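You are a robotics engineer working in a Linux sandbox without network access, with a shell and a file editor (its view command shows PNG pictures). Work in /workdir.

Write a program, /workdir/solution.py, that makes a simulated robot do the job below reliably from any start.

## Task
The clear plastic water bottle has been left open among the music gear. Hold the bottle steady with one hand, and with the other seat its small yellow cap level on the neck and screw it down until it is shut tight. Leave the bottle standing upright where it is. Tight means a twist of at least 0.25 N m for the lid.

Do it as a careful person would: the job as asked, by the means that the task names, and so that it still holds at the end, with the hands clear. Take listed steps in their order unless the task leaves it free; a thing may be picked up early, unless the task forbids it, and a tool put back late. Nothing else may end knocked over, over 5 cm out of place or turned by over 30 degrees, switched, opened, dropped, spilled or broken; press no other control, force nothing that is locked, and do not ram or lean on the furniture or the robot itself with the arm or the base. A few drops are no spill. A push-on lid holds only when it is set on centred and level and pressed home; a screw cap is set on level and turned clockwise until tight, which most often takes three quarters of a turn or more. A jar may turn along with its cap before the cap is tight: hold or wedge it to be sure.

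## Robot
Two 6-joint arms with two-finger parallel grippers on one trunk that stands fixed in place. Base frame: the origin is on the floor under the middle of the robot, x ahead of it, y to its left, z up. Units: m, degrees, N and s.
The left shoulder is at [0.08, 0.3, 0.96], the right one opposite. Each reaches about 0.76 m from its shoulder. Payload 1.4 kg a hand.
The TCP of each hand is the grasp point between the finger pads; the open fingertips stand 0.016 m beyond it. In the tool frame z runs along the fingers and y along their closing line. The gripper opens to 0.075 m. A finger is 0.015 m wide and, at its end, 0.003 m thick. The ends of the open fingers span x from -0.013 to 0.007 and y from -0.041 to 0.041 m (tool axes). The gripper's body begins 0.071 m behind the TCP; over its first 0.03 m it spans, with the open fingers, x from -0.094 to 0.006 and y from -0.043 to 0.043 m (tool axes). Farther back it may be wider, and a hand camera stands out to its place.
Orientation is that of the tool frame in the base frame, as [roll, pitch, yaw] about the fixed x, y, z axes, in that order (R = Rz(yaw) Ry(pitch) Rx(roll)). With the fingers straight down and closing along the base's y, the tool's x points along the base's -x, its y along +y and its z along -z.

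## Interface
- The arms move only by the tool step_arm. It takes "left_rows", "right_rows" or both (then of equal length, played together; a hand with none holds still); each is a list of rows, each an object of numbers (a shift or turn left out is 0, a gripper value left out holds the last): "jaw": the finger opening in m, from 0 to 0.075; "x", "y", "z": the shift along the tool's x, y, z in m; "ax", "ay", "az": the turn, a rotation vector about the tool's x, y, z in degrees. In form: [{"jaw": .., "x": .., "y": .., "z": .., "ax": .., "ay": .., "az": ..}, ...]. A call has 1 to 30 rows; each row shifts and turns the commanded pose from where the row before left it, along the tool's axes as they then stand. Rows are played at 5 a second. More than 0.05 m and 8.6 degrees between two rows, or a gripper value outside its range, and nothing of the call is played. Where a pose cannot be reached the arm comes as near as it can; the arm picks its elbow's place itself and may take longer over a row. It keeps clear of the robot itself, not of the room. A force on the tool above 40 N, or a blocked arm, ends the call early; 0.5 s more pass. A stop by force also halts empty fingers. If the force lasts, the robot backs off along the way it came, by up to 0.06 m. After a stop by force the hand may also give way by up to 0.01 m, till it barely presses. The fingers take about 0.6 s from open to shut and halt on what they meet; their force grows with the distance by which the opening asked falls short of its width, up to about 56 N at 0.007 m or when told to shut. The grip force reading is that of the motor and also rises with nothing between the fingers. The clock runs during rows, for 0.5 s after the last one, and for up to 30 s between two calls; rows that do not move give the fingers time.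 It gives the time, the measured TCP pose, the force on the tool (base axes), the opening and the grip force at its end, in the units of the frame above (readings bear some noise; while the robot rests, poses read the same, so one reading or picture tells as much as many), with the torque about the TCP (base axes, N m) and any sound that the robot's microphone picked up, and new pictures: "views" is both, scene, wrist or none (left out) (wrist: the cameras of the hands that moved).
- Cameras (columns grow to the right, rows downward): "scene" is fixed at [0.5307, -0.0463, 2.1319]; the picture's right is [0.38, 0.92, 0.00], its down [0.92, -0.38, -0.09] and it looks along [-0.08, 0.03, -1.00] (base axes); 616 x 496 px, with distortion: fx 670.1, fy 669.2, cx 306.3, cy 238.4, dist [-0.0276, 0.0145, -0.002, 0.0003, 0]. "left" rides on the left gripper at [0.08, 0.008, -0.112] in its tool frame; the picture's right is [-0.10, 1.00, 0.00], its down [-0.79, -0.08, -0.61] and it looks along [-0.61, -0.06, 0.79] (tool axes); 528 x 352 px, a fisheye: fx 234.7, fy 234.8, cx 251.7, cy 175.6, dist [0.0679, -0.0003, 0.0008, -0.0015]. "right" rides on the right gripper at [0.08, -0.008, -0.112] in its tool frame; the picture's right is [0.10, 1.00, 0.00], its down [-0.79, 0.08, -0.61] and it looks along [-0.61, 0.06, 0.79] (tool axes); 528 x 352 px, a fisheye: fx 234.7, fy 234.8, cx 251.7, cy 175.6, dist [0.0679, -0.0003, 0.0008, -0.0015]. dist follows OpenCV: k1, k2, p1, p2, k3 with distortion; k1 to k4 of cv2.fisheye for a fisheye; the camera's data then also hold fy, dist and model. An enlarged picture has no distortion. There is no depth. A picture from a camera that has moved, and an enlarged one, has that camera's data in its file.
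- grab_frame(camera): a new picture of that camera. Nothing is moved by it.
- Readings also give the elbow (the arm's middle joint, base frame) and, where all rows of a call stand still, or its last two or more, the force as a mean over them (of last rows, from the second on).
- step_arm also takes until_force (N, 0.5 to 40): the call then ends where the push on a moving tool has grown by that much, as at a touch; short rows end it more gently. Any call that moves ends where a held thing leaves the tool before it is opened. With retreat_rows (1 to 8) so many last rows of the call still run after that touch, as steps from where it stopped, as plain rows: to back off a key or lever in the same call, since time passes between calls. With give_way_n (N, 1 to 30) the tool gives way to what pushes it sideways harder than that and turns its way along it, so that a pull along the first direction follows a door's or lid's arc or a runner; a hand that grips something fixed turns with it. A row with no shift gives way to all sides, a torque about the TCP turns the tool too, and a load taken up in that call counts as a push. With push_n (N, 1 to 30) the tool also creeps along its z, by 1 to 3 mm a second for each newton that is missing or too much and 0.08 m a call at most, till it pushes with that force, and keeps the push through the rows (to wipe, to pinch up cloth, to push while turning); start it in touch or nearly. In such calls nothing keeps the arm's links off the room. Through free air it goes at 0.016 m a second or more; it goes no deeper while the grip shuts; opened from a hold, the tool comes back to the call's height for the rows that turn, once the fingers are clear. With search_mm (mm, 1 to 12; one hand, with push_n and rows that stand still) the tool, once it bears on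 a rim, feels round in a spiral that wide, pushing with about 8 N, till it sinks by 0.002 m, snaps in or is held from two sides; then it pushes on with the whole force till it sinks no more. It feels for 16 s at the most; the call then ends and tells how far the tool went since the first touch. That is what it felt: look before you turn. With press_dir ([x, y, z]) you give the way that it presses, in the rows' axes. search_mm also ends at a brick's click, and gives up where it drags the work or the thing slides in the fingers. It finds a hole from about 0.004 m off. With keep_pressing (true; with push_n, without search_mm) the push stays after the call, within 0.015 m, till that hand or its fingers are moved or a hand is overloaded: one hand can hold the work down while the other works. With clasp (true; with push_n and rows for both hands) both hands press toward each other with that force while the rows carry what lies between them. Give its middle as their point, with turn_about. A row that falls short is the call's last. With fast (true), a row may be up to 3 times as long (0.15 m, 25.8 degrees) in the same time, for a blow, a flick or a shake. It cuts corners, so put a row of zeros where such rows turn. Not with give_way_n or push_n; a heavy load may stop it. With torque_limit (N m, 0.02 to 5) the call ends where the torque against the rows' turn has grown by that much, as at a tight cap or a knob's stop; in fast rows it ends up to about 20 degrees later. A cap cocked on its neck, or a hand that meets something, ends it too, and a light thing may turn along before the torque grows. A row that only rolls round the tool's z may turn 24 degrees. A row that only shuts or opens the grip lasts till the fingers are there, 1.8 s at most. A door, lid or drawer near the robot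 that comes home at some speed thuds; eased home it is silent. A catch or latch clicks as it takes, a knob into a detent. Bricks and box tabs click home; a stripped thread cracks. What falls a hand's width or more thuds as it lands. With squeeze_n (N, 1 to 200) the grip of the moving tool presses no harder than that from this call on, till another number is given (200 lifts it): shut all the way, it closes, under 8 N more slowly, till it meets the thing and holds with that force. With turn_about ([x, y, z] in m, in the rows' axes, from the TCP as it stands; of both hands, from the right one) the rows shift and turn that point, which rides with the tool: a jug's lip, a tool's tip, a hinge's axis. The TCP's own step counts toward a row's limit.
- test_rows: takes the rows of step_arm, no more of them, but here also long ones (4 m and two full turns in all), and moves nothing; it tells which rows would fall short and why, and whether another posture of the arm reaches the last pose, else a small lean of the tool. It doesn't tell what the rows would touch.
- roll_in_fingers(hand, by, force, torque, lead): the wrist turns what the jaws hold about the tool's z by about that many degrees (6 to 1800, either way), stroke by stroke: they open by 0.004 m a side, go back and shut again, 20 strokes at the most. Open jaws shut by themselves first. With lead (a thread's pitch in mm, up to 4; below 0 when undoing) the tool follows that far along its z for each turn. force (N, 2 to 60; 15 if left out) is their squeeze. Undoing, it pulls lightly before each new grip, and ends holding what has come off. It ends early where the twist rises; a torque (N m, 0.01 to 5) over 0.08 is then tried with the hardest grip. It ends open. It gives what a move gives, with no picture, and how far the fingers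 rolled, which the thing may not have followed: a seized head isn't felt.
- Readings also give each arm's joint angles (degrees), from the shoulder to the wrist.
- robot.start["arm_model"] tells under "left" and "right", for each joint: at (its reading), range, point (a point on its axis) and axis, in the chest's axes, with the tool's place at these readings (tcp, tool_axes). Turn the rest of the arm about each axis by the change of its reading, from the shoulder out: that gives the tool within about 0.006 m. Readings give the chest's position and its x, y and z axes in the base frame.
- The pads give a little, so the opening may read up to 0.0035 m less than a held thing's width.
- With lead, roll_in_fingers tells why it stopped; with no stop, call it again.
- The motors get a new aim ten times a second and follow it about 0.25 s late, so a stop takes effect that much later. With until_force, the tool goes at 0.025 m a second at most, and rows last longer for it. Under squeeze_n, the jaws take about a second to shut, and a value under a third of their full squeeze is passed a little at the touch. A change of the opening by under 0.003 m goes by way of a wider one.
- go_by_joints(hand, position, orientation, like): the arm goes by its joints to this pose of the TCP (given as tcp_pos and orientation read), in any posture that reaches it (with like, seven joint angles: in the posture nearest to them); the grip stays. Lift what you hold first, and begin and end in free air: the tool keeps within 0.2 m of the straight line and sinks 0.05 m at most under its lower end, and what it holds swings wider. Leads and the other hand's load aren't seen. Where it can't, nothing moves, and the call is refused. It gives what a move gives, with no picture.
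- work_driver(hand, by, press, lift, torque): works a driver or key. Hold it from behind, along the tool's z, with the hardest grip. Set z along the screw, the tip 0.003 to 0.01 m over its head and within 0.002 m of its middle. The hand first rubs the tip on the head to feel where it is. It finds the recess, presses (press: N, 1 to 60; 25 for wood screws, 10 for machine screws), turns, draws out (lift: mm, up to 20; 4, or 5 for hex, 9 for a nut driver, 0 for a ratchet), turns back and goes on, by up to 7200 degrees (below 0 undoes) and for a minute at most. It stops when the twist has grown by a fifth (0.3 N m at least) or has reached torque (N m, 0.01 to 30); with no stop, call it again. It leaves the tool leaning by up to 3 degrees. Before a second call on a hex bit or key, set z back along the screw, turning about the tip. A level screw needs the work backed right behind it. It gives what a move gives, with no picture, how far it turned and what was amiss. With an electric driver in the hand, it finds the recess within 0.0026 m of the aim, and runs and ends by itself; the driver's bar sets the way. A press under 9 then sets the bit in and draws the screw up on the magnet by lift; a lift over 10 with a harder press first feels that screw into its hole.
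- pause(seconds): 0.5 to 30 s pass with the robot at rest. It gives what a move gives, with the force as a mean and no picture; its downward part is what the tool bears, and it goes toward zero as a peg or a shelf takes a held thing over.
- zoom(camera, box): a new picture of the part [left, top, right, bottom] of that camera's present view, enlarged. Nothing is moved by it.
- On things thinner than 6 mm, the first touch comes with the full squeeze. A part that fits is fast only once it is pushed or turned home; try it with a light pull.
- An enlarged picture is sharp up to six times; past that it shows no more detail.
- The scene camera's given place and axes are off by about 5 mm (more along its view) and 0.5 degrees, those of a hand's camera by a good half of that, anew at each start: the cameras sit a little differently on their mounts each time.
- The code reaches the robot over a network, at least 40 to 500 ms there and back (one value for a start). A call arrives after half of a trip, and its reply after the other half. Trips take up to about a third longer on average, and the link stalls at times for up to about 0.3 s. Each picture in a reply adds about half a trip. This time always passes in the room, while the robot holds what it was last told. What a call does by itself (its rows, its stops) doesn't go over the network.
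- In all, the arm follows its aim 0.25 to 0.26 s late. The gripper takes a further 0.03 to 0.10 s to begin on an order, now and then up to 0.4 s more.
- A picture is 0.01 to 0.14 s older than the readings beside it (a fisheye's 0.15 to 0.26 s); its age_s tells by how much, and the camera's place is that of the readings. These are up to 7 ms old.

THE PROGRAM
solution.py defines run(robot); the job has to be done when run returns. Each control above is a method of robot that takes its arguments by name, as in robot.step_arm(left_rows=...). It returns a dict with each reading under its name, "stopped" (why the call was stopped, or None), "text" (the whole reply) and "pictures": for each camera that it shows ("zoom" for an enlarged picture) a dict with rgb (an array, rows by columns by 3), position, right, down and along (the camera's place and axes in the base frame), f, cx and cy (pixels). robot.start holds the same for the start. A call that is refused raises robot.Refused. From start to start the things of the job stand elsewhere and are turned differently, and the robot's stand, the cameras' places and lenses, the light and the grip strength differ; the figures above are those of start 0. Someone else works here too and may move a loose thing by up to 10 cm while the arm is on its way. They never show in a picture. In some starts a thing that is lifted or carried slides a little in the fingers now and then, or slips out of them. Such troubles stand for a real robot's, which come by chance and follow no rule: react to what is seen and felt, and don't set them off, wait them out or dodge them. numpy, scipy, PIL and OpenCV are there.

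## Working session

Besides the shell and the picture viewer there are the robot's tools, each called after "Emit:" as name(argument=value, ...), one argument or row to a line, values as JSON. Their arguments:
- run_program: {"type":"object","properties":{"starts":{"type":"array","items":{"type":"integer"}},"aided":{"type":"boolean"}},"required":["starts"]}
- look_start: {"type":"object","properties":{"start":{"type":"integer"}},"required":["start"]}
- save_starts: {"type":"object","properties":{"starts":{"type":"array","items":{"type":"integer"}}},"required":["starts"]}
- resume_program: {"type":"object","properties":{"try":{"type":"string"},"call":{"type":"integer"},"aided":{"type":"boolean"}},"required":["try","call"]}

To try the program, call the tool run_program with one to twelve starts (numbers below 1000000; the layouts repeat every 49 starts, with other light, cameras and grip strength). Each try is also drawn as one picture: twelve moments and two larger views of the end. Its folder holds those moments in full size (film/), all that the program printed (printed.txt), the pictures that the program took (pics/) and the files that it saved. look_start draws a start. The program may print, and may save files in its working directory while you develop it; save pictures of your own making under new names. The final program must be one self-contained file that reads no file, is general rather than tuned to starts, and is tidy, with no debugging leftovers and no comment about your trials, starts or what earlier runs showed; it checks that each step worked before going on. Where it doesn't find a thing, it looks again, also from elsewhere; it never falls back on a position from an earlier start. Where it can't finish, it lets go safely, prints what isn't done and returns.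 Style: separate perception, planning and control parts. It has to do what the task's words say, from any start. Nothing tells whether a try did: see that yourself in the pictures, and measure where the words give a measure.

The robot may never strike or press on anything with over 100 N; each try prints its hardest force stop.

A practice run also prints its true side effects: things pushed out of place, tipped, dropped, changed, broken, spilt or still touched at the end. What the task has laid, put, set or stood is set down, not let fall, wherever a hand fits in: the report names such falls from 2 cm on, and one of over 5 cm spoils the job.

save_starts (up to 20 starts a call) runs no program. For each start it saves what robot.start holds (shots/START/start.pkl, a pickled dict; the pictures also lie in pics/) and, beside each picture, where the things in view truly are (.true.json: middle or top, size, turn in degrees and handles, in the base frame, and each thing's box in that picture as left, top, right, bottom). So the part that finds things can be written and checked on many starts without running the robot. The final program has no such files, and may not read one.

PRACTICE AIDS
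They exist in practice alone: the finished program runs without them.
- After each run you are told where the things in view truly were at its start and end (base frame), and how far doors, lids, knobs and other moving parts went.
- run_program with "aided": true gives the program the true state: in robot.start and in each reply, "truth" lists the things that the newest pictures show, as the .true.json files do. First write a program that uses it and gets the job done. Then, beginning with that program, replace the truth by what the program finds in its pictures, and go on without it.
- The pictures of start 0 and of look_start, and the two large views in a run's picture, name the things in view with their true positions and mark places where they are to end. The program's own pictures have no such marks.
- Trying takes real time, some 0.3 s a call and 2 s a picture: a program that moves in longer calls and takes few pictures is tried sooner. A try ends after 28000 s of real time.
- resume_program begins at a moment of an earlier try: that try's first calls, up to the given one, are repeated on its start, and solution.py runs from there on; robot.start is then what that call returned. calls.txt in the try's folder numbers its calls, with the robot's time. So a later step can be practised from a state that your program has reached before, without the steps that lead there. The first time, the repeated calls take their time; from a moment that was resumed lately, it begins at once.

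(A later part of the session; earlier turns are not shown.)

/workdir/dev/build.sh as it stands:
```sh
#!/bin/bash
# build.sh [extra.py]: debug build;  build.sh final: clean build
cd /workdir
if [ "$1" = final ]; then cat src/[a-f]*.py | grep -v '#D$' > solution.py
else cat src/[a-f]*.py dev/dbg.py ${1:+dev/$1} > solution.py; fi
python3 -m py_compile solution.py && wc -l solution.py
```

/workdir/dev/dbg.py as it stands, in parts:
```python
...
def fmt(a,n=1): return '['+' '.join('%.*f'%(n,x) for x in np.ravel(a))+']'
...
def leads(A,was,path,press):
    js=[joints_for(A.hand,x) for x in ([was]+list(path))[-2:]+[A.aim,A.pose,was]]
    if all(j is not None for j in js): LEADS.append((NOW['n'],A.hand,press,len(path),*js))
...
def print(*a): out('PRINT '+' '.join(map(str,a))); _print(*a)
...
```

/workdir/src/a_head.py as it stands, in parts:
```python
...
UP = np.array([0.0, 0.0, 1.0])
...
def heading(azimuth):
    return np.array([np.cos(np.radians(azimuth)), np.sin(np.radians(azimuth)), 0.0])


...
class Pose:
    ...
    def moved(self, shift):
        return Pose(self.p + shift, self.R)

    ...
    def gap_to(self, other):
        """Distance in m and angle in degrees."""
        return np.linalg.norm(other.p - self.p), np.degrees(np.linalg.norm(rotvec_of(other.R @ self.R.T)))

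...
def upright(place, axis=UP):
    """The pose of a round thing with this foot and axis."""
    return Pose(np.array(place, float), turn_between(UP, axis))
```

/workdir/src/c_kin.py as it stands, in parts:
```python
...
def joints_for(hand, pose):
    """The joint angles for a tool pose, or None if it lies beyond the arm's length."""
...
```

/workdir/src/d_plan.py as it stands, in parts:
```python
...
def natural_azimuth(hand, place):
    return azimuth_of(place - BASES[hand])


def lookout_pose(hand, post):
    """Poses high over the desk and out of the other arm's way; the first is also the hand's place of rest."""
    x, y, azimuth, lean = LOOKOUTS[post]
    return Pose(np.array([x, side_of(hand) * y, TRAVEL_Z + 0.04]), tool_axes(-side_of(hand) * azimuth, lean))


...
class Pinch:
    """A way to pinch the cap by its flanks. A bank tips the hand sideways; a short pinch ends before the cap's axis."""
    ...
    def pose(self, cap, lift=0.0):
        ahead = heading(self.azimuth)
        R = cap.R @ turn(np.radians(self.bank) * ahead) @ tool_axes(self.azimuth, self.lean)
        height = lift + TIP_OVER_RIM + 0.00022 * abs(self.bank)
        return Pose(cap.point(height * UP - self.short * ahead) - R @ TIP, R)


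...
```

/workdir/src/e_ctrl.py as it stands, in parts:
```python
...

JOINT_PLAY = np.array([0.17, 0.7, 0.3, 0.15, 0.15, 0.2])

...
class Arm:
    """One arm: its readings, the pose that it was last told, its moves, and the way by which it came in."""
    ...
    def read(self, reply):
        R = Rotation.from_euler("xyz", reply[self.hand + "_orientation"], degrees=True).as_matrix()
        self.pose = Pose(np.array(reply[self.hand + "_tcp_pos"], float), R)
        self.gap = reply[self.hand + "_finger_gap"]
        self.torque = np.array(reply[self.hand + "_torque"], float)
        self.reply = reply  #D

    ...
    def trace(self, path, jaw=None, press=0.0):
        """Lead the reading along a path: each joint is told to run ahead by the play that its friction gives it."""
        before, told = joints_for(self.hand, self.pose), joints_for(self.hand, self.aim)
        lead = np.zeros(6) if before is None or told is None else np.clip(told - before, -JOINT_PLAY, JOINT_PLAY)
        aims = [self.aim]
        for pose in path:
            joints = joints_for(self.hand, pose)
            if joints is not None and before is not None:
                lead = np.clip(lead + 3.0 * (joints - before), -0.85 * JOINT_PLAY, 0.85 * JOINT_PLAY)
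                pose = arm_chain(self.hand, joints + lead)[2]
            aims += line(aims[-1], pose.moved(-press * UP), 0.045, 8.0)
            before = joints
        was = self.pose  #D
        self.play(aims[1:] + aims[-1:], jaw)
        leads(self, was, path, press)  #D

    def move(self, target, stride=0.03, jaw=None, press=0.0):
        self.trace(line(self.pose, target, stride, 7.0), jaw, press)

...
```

```bash
cd /workdir && cat > dev/t_leads.py <<'EOF'
import pickle,glob,sys,numpy as np
np.set_printoptions(precision=2,suppress=True,linewidth=200)
for d in sorted(glob.glob(f'runs/{sys.argv[1]}_start*')):
    L=pickle.load(open(d+'/leads.pkl','rb'))
    tr=open(d+'/trace.txt').read().split('\n'); seated=min([int(l.split()[0]) for l in tr if ' seated' in l] or [999])
    for h in('left','right'):
        o=''; n=0
        for j in range(6):
            for sg in(1,-1):
                v=[aim[j]-now[j] for k,hand,press,m,a,b,aim,now,was in L if hand==h and press==0 and sg*(b[j]-a[j])>.1 and sg*(now[j]-was[j])>.25]
                n+=len(v); o+=' %4.0f/%-3.0f'%(100*np.median(v),100*np.std(v)) if len(v)>1 else '    -    '
        if n>100: print(d[9:].ljust(8),h[0],o)
EOF
python3 dev/t_leads.py 019; grep -h 'fit cap_outline\| low \|at cap\|pinched' runs/019_start11/trace.txt | cut -c1-150; grep -h 'sight' runs/019_start20/trace.txt | cut -c1-110 | head -12; tail -4 runs/019_start20/trace.txt | cut -c1-150; grep -h ' line up\| seated\| neck ' runs/019_start11/trace.txt | head -16 | cut -c1-150
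```

```text
start10  r    36/12   -19/12    69/47   -99/46    36/72   -46/106   41/34   -52/32    67/22   -30/12    29/7    -43/17 
start11  r    19/10   -29/9     94/27   -80/38    25/34   -86/44    85/45   -51/37    15/20   -43/14    20/8    -21/15 
start13  r    19/7     -6/22    77/54   -77/47    42/40   -66/99    27/57   -67/34    39/12   -15/16    18/11   -34/25 
start19  l    23/8    -15/9     67/29   -94/28    45/14   -39/40    43/41   -60/19    33/18   -39/17    17/17   -16/14 
start19  r    24/18   -16/23    78/27   -86/97    34/27   -67/71    28/165  -62/43    21/29   -47/19    43/5    -31/24 
start20  l    24/55   -19/7     87/61   -58/464   15/40   -65/34    53/1014   -7/40    31/28   -25/34    37/68   -34/62 
start20  r    24/11   -23/7     94/31   -78/44    36/43  -106/60    87/53   -41/30    34/14   -41/19    31/9    -38/22 
start9   l    28/9    -12/16    90/31   -89/41    27/33   -74/51    63/47   -47/23    44/22   -19/19    38/14   -19/13 
 17  23.3 low       r p[678.0 -48.1 807.2] e[-1.9 -0.7 4.3]  F[-8 -4 2] T[-0.01 0.03 -0.04] g44.1 el43
 19  23.3 fit cap_outline 0.822 [686.6 -39.4 765.2] [-0.8 4.7 9.2] [-3.5 -3.6]
 21  25.2 fit cap_outline 0.471 [685.8 -42.3 765.6] [-0.8 -2.9 0.4] [-1.4 -2.5]
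 23  28.4 at cap    r p[676.9 -46.4 783.1] e[-0.8 1.9 5.7] miss[-1.0 -0.3 0.3] 0.2 F[-5 -2 2] T[-0.01 0.01 0.01] g44.1 el48
 24  29.8 pinched   r p[679.2 -45.8 784.9] e[1.5 2.5 7.5]  F[4 1 -0] T[0.00 0.12 -0.01] g30.8 el47
 10  16.8 sight scene cap_outline 0.958 [658.0 -86.0 750.0] [659.5 -88.7 677.7] [658.5 -86.7 750.0]
 14  20.7 sight left label_outline 0.054 [455.5 139.0 750.0] [438.7 130.9 778.7] [427.9 143.5 750.0]
 15  20.7 sight left label_outline 0.152 [577.0 335.5 750.0] [559.4 332.8 803.7] [532.5 334.5 750.0]
 16  20.7 sight left label_outline 0.053 [454.0 94.0 750.0] [430.3 89.0 728.1] [437.5 78.3 750.0]
 20  29.3 sight right label_outline 0.751 [577.0 -135.5 750.0] [576.2 -123.5 753.4] [575.2 -126.0 750.0]
 25  33.1 sight scene ring_outline 0.985 [575.2 -126.0 750.0] [588.1 -118.4 768.0] [588.5 -117.0 750.0]
 26  33.1 sight right label_outline 0.750 [575.2 -126.0 750.0] [576.0 -123.5 753.4] [575.0 -126.0 750.0]
 28  42.2 sight scene ring_outline 0.984 [588.1 -118.4 768.0] [587.3 -120.6 769.7] [588.6 -116.9 750.0]
 30  46.3 sight scene ring_outline 0.985 [588.1 -118.4 768.0] [587.7 -120.5 769.6] [588.6 -116.9 750.0]
 48  75.9 sight scene cap_outline 1.000 [659.5 -30.5 750.0] [659.4 -30.5 699.1] [658.8 -31.1 750.0]
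 52  79.8 sight left label_outline 0.048 [455.5 164.5 750.0] [430.7 147.0 781.4] [418.8 160.5 750.0]
 53  79.8 sight left label_outline 0.174 [578.5 334.0 750.0] [559.1 332.1 799.9] [536.9 333.1 750.0]
174 277.3 fit held_cap_outline 0.864 [583.2 -113.0 954.9] [-1.0 -1.8 -0.1] [1.2 -0.5]
174 277.3 neck [0.3 -0.0 203.4] [1.3 -0.3] in hand [9.3 -1.8 15.7] | w[582 -117 857] y125 t1 l[581 -115 960] y125 t1
181 294.4 TEXT left hand out of reach, approached as far as the arm can: row 3 (row 3: the arm would meet the other arm; short by 0.023 m and 0.0 degr
184 303.4 PRINT The cap is screwed on tight and the bottle stands free.
 40  51.8 neck [-2.6 -12.9 243.6] [0.6 1.5] in hand [9.7 1.0 18.5] | w[531 29 857] y-6 t0 l[530 16 1000] y7 t2
 41  54.6 line up   r p[524.5 28.2 1007.3] e[-0.0 -2.8 4.4] miss[-1.1 -1.3 -2.5] 0.4 F[-0 -1 1] T[-0.03 -0.02 -0.01] g30.4 el51
 42  54.6 neck [0.2 -2.1 226.1] [0.5 1.8] in hand [10.4 0.9 18.4] | w[531 29 857] y-5 t0 l[532 28 982] y7 t1
 46  59.7 line up   r p[524.2 29.3 997.2] e[-0.9 -1.8 3.1] miss[-0.0 -0.7 -1.8] 0.6 F[-6 -3 -2] T[-0.01 -0.03 -0.05] g30.4 el56
 47  59.7 neck [0.4 0.4 215.7] [0.6 0.4] in hand [10.6 0.8 18.3] | w[531 29 857] y-5 t0 l[532 29 972] y7 t1
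 48  61.7 seated    r p[524.9 30.0 995.4] e[1.9 1.2 8.1]  F[4 0 3] T[-0.09 0.12 -0.03] g30.4 el60
 49  61.7 neck [1.7 1.2 213.9] [-1.3 -0.8] in hand [10.4 1.0 17.8] | w[531 29 857] y-5 t0 l[533 31 970] y7 t1
 50  63.5 seated    r p[527.5 32.2 994.6] e[2.9 2.3 19.8]  F[-5 -2 2] T[-0.04 0.07 -0.04] g30.4 el61
 51  63.5 neck [4.9 3.8 214.2] [-2.4 -1.7] in hand [10.3 0.8 18.0] | w[531 29 857] y-5 t0 l[536 33 970] y7 t2
 53  65.9 neck [3.4 2.8 226.4] [-2.2 -1.7] in hand [10.2 0.7 18.5] | w[531 29 857] y-5 t0 l[535 32 982] y7 t2
 54  67.3 line up   r p[523.9 28.6 1012.4] e[-1.6 0.3 7.1] miss[-0.6 0.6 2.7] 0.6 F[-3 -0 -0] T[0.04 0.00 0.03] g30.4 el54
 55  67.3 neck [-0.7 -0.0 231.5] [-1.0 -0.5] in hand [10.6 0.9 18.4] | w[531 29 857] y-5 t0 l[531 30 987] y7 t1
 56  69.3 line up   r p[524.6 28.5 999.8] e[-1.1 -0.1 7.8] miss[-0.6 -0.7 0.7] 0.2 F[0 1 2] T[0.01 0.03 0.00] g30.4 el55
 57  69.3 neck [-0.4 0.0 218.9] [0.4 0.1] in hand [10.4 1.0 17.9] | w[531 29 857] y-5 t0 l[531 29 975] y7 t1
 58  71.5 seated    r p[524.6 29.8 988.3] e[-0.1 0.2 13.0]  F[5 2 5] T[-0.11 0.27 0.06] g30.8 el58
 59  71.5 neck [-0.2 0.0 207.1] [-0.4 -0.4] in hand [10.5 0.7 18.0] | w[531 29 857] y-5 t0 l[532 30 963] y7 t0
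```

```bash
cd /workdir && cat > dev/t_leads2.py <<'EOF'
import pickle,glob,sys,numpy as np
np.set_printoptions(precision=2,suppress=True,linewidth=200)
d=sys.argv[1]; L=pickle.load(open(d+'/leads.pkl','rb'))
for k,hand,press,m,a,b,aim,now,was in L:
    if hand==sys.argv[2] and int(sys.argv[3])<=k<=int(sys.argv[4]):
        print(k,'%2.0f'%(press*1e3),'%2d'%m,' | '.join('%5.1f %4.0f'%(now[j]-was[j],100*(aim[j]-now[j])) for j in range(6)),'  el%.0f'%now[2])
EOF
python3 dev/t_leads2.py runs/019_start11 right 10 85
```

```text
15  0  9  22.7   11 |  52.5   29 | -47.8  -19 | -28.1   27 |  27.3   11 |  37.8   16   el37
17  0 10  -0.0   -2 |  24.5  107 |   6.1 -113 | -30.5    7 |   0.1   -4 |  -0.0   12   el43
20  0  1  -0.2  -10 |  -1.6 -139 |   8.7  -10 | -10.2  -73 |  -1.3  -19 |   1.6   16   el52
22  0  2  -0.0  -17 |   1.7  122 |  -3.3 -128 |   1.5  125 |  -0.1   -3 |  -0.4  -11   el49
23  0  4  -0.0  -14 |   1.4   88 |  -0.8  -70 |   0.2   22 |   0.1   13 |   0.2   -4   el48
25  0  2   0.0   -3 |  -2.6 -137 |   4.6   43 |  -1.2  -64 |  -0.0  -16 |   0.1   41   el52
26  0  2   0.2   13 |   0.5   94 |  -8.6  -25 |   9.3   47 |   1.1   32 |  -1.4  -18   el43
27  0 10   0.0   13 | -24.0  -72 |  -5.3 -106 |  30.3   66 |   0.1   18 |  -0.1   -5   el38
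28  0  2   2.4   13 |  -6.9  -87 |  10.0   57 |  -2.6  -64 |  -8.4  -44 |  -6.3  -14   el48
38  0  6   1.0   27 |   2.4   45 |  -8.3  -26 |  13.2    7 | -29.3  -35 | -25.0  -23   el40
39  0  2   0.1   17 |  -1.2  -69 |   7.1  -24 |  -5.4  -18 |   0.0  -37 |  -0.0  -18   el47
41  0  6   0.9   19 |   0.2   79 |   4.9  -41 |  -7.1   -2 |   0.1  -23 |   1.8   16   el51
43  0  3  -0.2   -7 |  -0.7  -93 |   4.7   51 |  -5.0  -92 |  -0.5  -63 |   1.0   31   el56
48  5  4  -0.0   -0 |  -1.2   21 |   3.7   99 |  -4.6  -28 |  -0.3    8 |   0.2    8   el60
50  9  3   0.0    4 |   0.2  155 |   0.6   12 |  -1.9  151 |  -0.2   39 |  -0.1  -26   el61
52  0  6  -0.2   -3 |  -0.3  -50 |  -2.9  -37 |   3.6   -0 |  -0.1    3 |  -0.2   -5   el58
54  0  1   0.1   -6 |   0.7  119 |  -3.3  -96 |   5.0   94 |   0.3    9 |  -0.4  -26   el54
56  0  4  -0.1   -0 |   0.9   94 |   0.8  -24 |  -0.8   17 |  -0.2   15 |  -0.1   -9   el55
58  5  5   0.1    3 |   0.0   70 |   2.7  140 |  -3.1 -139 |   0.0   21 |  -0.2   -2   el58
60  5  2   1.2   39 |  -3.9  -10 |   7.4   30 |  -8.3    7 |   6.0  109 |   7.6    2   el65
61  5  2   1.7   39 |  -2.4  -20 |   4.1   78 |  -4.4  -42 |   7.5  116 |   6.5    8   el69
62  5  2   2.0   30 |  -1.8   -8 |   3.1   68 |  -3.3  -27 |   8.3   84 |   6.1   -5   el73
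63  5  2   2.0   35 |  -1.0   -8 |   1.6   71 |  -1.8  -16 |   8.1   94 |   5.6  -10   el74
64  5  2   2.2   30 |  -0.2   48 |   0.5   53 |  -0.8   62 |   8.3   92 |   5.4  -12   el75
65  5  2   2.2   21 |   0.4  115 |  -0.5  -32 |   0.7   96 |   8.6   63 |   5.7  -39   el74
66  5  2   2.1   20 |   1.1  119 |  -2.0  -48 |   2.3  113 |   8.2   55 |   5.7  -40   el72
67  5  2   2.0   11 |   1.9  118 |  -3.5  -63 |   3.8  132 |   8.1   28 |   6.1  -33   el69
68  5  2   1.6   22 |   2.7  127 |  -5.0  -90 |   5.6  156 |   6.9   73 |   6.6  -13   el64
69  0  1   0.0   14 |   0.1   51 |  -0.2   -4 |   0.2   -6 |   0.1   -1 |   0.2  -36   el64
72  0 11 -16.4  -20 |   3.5  109 |  -7.1 -144 |   8.3  132 | -68.9  -44 | -55.6  -59   el56
74  0  3  -0.4  -19 |   1.2   88 |  -1.6 -107 |   2.0  104 |  -0.2  -17 |  -1.1  -19   el55
76  5  2   1.4   18 |  -4.0  -12 |   7.5   41 |  -8.2  -20 |   5.6  113 |   7.4   44   el62
77  5  2   1.5   31 |  -2.3  -42 |   4.0  113 |  -4.5  -74 |   6.7  160 |   6.6   65   el66
78  5  2   1.9   23 |  -2.0  -12 |   3.7   57 |  -4.0   -0 |   8.0  116 |   6.6   29   el69
79  5  2   2.0   15 |  -1.1   -7 |   1.8   50 |  -2.0   19 |   8.1   93 |   6.0   16   el71
80  5  2   2.0   14 |  -0.0   24 |  -0.0   74 |  -0.1    1 |   8.0   84 |   5.8    9   el71
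81  5  2   1.9   17 |   0.1  108 |  -0.1  -23 |   0.1   93 |   7.8   97 |   5.7   11   el71
82  5  2   1.9   14 |   0.9  130 |  -1.5  -82 |   1.7  149 |   7.8   93 |   5.9   12   el70
83  5  2   1.8   14 |   1.9  122 |  -3.7  -54 |   4.2  110 |   7.7   69 |   6.6  -20   el66
84  5  2   1.6   15 |   2.5  141 |  -4.5 -112 |   5.0  168 |   6.9   79 |   6.7   -4   el61
85  0  1  -0.0   17 |  -0.0   62 |  -0.0  -23 |   0.0   11 |  -0.0   17 |   0.1  -12   el61
```

```bash
cd /workdir && python3 - <<'EOF'
p='src/e_ctrl.py'; s=open(p).read()
s=s.replace("JOINT_PLAY = np.array([0.17, 0.7, 0.3, 0.15, 0.15, 0.2])","# How far, in degrees, each joint trails its command through friction, and how far it hangs from it by its load.\nJOINT_PLAY = np.array([0.145, 0.6, 0.255, 0.13, 0.13, 0.17])\nJOINT_SAG = np.zeros(6)")
s=s.replace("np.clip(told - before, -JOINT_PLAY, JOINT_PLAY)","np.clip(told - before - JOINT_SAG, -JOINT_PLAY, JOINT_PLAY)")
s=s.replace("-0.85 * JOINT_PLAY, 0.85 * JOINT_PLAY","-JOINT_PLAY, JOINT_PLAY").replace("joints + lead)[2]","joints + lead + JOINT_SAG)[2]")
open(p,'w').write(s)
EOF
cat > dev/e12.py <<'EOF'
def _run(robot):
    global JOINT_PLAY,JOINT_SAG
    sets={'A':([.145,.6,.255,.13,.13,.17],0),'B':([.22,.85,.52,.5,.3,.28],-.2),'C':([.19,.72,.4,.3,.22,.22],-.15),'D':([.19,.85,.4,.2,.22,.22],-.3),'E':([.19,.7,.6,.4,.22,.22],-.35)}
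    rng=np.random.default_rng(1); data=[]
    for hand,(x,y,daz) in (('right',(.53,.03,35)),('left',(.56,-.06,25))):
        A=Arm(robot,hand); A.move(A.pose.moved(.15*UP)); foot=np.array([x,y,.85])
        base=Pinch(hand,natural_azimuth(hand,foot)+daz,54).pose(upright(foot),.15); A.move(base.moved(.05*UP)); A.move(base)
        moves=[(rng.uniform(-.002,.002,3),z) for _ in range(5) for z in (.012,.003,.002,-.005)]
        for k,(pl,sag) in sets.items():
            JOINT_PLAY=np.array(pl); JOINT_SAG=np.array([0,0,sag,0,0,0]); E=[]
            for d,z in moves:
                T=base.moved((d if z>0 else last)*[1,1,0]+z*UP); last=d; was=A.pose
                A.move(T,.0025); out_=heading(natural_azimuth(hand,foot)); e=A.pose.p-T.p
                E.append([e@out_*1e3,np.cross(UP,out_)@e*1e3,e[2]*1e3,A.pose.gap_to(T)[1]]); data.append((hand,k,was,T,A.aim,A.pose))
            E=np.array(E); _print(hand[0],k,'mean',fmt(E.mean(0)),'rms',fmt(np.sqrt((E**2).mean(0))),'| descents mean',fmt(E[3::4].mean(0)),'rms',fmt(np.sqrt((E[3::4]**2).mean(0))))
        A.move(lookout_pose(hand,0))
    pickle.dump([(h,k,*[joints_for(h,p) for p in r]) for h,k,*r in data],open('data.pkl','wb'))
EOF
dev/build.sh e12.py
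```

```text
1310 solution.py
```

Emit:
run_program(
  starts=[9,11],
  aided=true,
)

```text
start 9: the program ran to its end; ended at 719 s after 208 calls; force stops 0; side effects: none; picture: runs/020_start9/film.png
truly, at the start (base frame, m): water bottle middle [0.508, -0.064, 0.856], turned 105.0 degrees; tape record key middle [0.479, 0.377, 0.793], slid to -0.0 (shut 0.0, open 0.002); tape play key middle [0.501, 0.354, 0.793], slid to -0.0 (shut 0.0, open 0.002); tape rewind key middle [0.524, 0.332, 0.793], slid to -0.0 (shut 0.0, open 0.002); tape stop key middle [0.547, 0.309, 0.793], slid to -0.0 (shut 0.0, open 0.002); tape recorder lid middle [0.57, 0.401, 0.807], turned to -0.0 degrees (shut 0.0, open 100.0); cassette middle [0.389, 0.474, 0.756], turned -37.0 degrees; tape recorder middle [0.587, 0.417, 0.778], turned -45.0 degrees; cassette middle [0.456, 0.541, 0.756], turned -46.0 degrees; velvet record brush middle [0.665, 0.198, 0.763], turned -35.0 degrees; marker pen middle [0.696, 0.336, 0.759], turned 40.0 degrees; sponge middle [0.265, 0.576, 0.766]; cassette middle [0.523, 0.608, 0.756], turned -55.0 degrees; rechargeable battery middle [0.304, 0.645, 0.757], turned -5.0 degrees; top desk drawers desk drawer middle [0.46, 0.22, 0.504], slid to 0.0 (shut 0.0, open 0.385); lid middle [0.651, -0.014, 0.756], turned -45.0 degrees
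truly, at the end (base frame, m): water bottle middle [0.508, -0.064, 0.856], turned 105.0 degrees; tape record key middle [0.479, 0.377, 0.793], slid to -0.0 (shut 0.0, open 0.002); tape play key middle [0.501, 0.354, 0.793], slid to -0.0 (shut 0.0, open 0.002); tape rewind key middle [0.524, 0.332, 0.793], slid to -0.0 (shut 0.0, open 0.002); tape stop key middle [0.547, 0.309, 0.793], slid to -0.0 (shut 0.0, open 0.002); tape recorder lid middle [0.57, 0.401, 0.807], turned to -0.0 degrees (shut 0.0, open 100.0); cassette middle [0.389, 0.474, 0.756], turned -37.0 degrees; tape recorder middle [0.587, 0.417, 0.778], turned -45.0 degrees; velvet record brush middle [0.665, 0.198, 0.763], turned -35.0 degrees; cassette middle [0.456, 0.541, 0.756], turned -46.0 degrees; sponge middle [0.265, 0.576, 0.766]
truly, parts that move: tape record key slides from 0 (shut) to 2 (open) mm: -0 at the start, -0 to -0 on the way, -0 at the end; tape play key slides from 0 (shut) to 2 (open) mm: -0 at the start, -0 to -0 on the way, -0 at the end; tape rewind key slides from 0 (shut) to 2 (open) mm: -0 at the start, -0 to -0 on the way, -0 at the end; tape stop key slides from 0 (shut) to 2 (open) mm: -0 at the start, -0 to -0 on the way, -0 at the end; tape recorder lid turns from 0 (shut) to 100 (open) degrees: -0 at the start, -0 to -0 on the way, -0 at the end; top desk drawers desk drawer slides from 0 (shut) to 385 (open) mm: 0 at the start, 0 to 0 on the way, 0 at the end; speed switch slides from 0 (shut) to 30 (open) mm: 0 at the start, 0 to 0 on the way, 0 at the end; record player start key slides from 0 (shut) to 2 (open) mm: -0 at the start, -0 to -0 on the way, -0 at the end
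r A mean [0.9 -0.2 -34.5 0.4] rms [1.1 0.6 34.6 0.4] | descents mean [0.8 -0.3 -34.4 0.2] rms [0.9 0.5 34.4 0.2]
r B mean [0.5 -0.3 -33.1 0.4] rms [0.8 0.9 33.2 0.5] | descents mean [0.3 -0.0 -33.6 0.5] rms [0.5 0.7 33.7 0.5]
r C mean [1.1 -0.4 -32.6 0.3] rms [1.2 0.9 32.7 0.3] | descents mean [1.0 -0.6 -32.9 0.4] rms [1.0 1.0 33.0 0.4]
r D mean [1.0 -0.4 -31.8 0.4] rms [1.2 0.8 31.9 0.4] | descents mean [0.9 0.0 -30.9 0.3] rms [0.9 0.7 31.0 0.3]
r E mean [1.5 -0.6 -28.5 0.3] rms [1.6 1.1 28.6 0.3] | descents mean [1.6 -0.6 -28.6 0.3] rms [1.6 1.1 28.7 0.3]
l A mean [1.1 0.3 -33.5 0.6] rms [1.2 0.9 34.0 0.7] | descents mean [0.7 0.3 -37.4 0.8] rms [0.7 0.5 37.5 0.8]
l B mean [0.5 -0.1 -34.0 0.6] rms [0.7 1.0 34.4 0.7] | descents mean [0.6 -0.1 -35.9 0.6] rms [0.8 0.8 36.2 0.7]
l C mean [-0.3 -1.4 -32.6 0.4] rms [0.6 1.6 33.1 0.5] | descents mean [-0.3 -1.4 -34.1 0.3] rms [0.8 1.5 34.2 0.5]
l D mean [-1.2 -0.6 -30.4 0.4] rms [1.5 1.2 30.7 0.5] | descents mean [-1.4 -0.7 -31.1 0.4] rms [1.6 1.2 31.3 0.4]
l E mean [-1.9 -0.2 -25.2 0.6] rms [2.0 0.7 25.6 0.6] | descents mean [-1.7 -0.3 -26.1 0.5] rms [1.8 0.5 26.6 0.6]
calls 208 clock 718.8

start 11: the program ran to its end; ended at 671 s after 208 calls; force stops 0; side effects: none; picture: runs/020_start11/film.png
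truly, at the start (base frame, m): water bottle middle [0.53, 0.03, 0.856], turned -6.0 degrees; tape record key middle [0.514, 0.342, 0.793], slid to -0.0 (shut 0.0, open 0.002); tape play key middle [0.537, 0.319, 0.793], slid to -0.0 (shut 0.0, open 0.002); tape rewind key middle [0.559, 0.296, 0.793], slid to -0.0 (shut 0.0, open 0.002); cassette middle [0.424, 0.438, 0.756], turned -37.0 degrees; tape stop key middle [0.582, 0.274, 0.793], slid to -0.0 (shut 0.0, open 0.002); tape recorder lid middle [0.606, 0.365, 0.807], turned to -0.0 degrees (shut 0.0, open 100.0); cassette middle [0.491, 0.506, 0.756], turned -46.0 degrees; tape recorder middle [0.622, 0.382, 0.778], turned -45.0 degrees; sponge middle [0.301, 0.541, 0.766]; rechargeable battery middle [0.34, 0.61, 0.757], turned -5.0 degrees; cassette middle [0.559, 0.573, 0.756], turned -55.0 degrees; velvet record brush middle [0.7, 0.163, 0.763], turned -35.0 degrees; marker pen middle [0.732, 0.301, 0.759], turned 40.0 degrees; rechargeable battery middle [0.36, 0.656, 0.757], turned -35.0 degrees; lid middle [0.686, -0.049, 0.756], turned -45.0 degrees
truly, at the end (base frame, m): water bottle middle [0.53, 0.03, 0.856], turned -6.0 degrees; tape record key middle [0.514, 0.342, 0.793], slid to -0.0 (shut 0.0, open 0.002); tape play key middle [0.537, 0.319, 0.793], slid to -0.0 (shut 0.0, open 0.002); tape rewind key middle [0.559, 0.296, 0.793], slid to -0.0 (shut 0.0, open 0.002); tape stop key middle [0.582, 0.274, 0.793], slid to -0.0 (shut 0.0, open 0.002); cassette middle [0.424, 0.438, 0.756], turned -37.0 degrees; tape recorder lid middle [0.606, 0.365, 0.807], turned to -0.0 degrees (shut 0.0, open 100.0); tape recorder middle [0.622, 0.382, 0.778], turned -45.0 degrees; sponge middle [0.301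, 0.541, 0.766]; cassette middle [0.491, 0.506, 0.756], turned -46.0 degrees
truly, parts that move: tape record key slides from 0 (shut) to 2 (open) mm: -0 at the start, -0 to -0 on the way, -0 at the end; tape play key slides from 0 (shut) to 2 (open) mm: -0 at the start, -0 to -0 on the way, -0 at the end; tape rewind key slides from 0 (shut) to 2 (open) mm: -0 at the start, -0 to -0 on the way, -0 at the end; tape stop key slides from 0 (shut) to 2 (open) mm: -0 at the start, -0 to -0 on the way, -0 at the end; tape recorder lid turns from 0 (shut) to 100 (open) degrees: -0 at the start, -0 to -0 on the way, -0 at the end; top desk drawers desk drawer slides from 0 (shut) to 385 (open) mm: 0 at the start, 0 to 0 on the way, 0 at the end; speed switch slides from 0 (shut) to 30 (open) mm: 0 at the start, 0 to 0 on the way, 0 at the end; record player start key slides from 0 (shut) to 2 (open) mm: -0 at the start, -0 to -0 on the way, -0 at the end
r A mean [-0.3 -0.1 -28.2 0.4] rms [0.6 0.6 28.5 0.5] | descents mean [-0.5 0.1 -28.1 0.4] rms [0.7 0.8 28.1 0.4]
r B mean [0.5 -0.3 -24.7 0.3] rms [0.6 0.9 24.8 0.4] | descents mean [0.4 -0.1 -25.2 0.4] rms [0.6 1.1 25.2 0.4]
r C mean [0.9 -0.7 -24.5 0.3] rms [1.1 1.1 24.7 0.3] | descents mean [0.8 -0.8 -25.6 0.3] rms [1.1 0.9 25.8 0.3]
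r D mean [2.6 -0.8 -21.8 0.4] rms [2.6 1.2 22.0 0.4] | descents mean [2.3 -0.3 -20.3 0.5] rms [2.4 1.1 20.6 0.5]
r E mean [2.1 -0.7 -21.5 0.4] rms [2.1 1.1 21.6 0.4] | descents mean [2.0 0.1 -22.8 0.3] rms [2.1 0.4 22.9 0.3]
l A mean [0.9 -0.6 -33.6 0.7] rms [1.1 0.9 33.9 0.8] | descents mean [1.1 -0.5 -33.0 0.6] rms [1.2 0.8 33.1 0.7]
l B mean [1.0 -0.5 -32.3 0.6] rms [1.2 0.9 32.6 0.7] | descents mean [0.8 -0.5 -33.5 0.7] rms [1.0 0.6 33.7 0.7]
l C mean [0.7 -0.1 -33.0 0.6] rms [0.9 0.8 33.2 0.7] | descents mean [0.4 -0.4 -34.6 0.7] rms [0.7 0.8 34.7 0.7]
l D mean [0.8 0.2 -35.2 0.6] rms [1.0 0.9 35.6 0.6] | descents mean [0.6 -0.6 -35.8 0.6] rms [0.7 0.9 35.9 0.6]
l E mean [1.8 -0.5 -33.7 0.5] rms [2.1 1.0 34.1 0.6] | descents mean [1.9 -0.1 -33.4 0.4] rms [2.2 0.5 33.5 0.4]
calls 208 clock 670.5
```

```bash
cd /workdir && cut -c1-330 runs/020_start9/trace.txt | head -5; head -8 runs/020_start9/calls.txt | cut -c1-420; grep -h 'out of reach' runs/0*/calls.txt runs/0*/printed.txt | cut -c1-300 | head -5
```

```text
  1   1.6 TEXT right hand out of reach, approached as far as the arm can: row 5 (row 5: joint 4 at its end (1 is at the shoulder); short by 0.029 m and 0.0 degrees)
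105 364.3 TEXT left hand out of reach, approached as far as the arm can: row 5 (row 5: joint 4 at its end (1 is at the shoulder); short by 0.026 m and 0.0 degrees)
1 1.6 s step_arm
2 5.1 s step_arm
3 6.1 s step_arm
4 10.3 s step_arm
5 13.0 s step_arm
6 16.7 s step_arm
7 19.9 s step_arm
8 24.9 s step_arm
```

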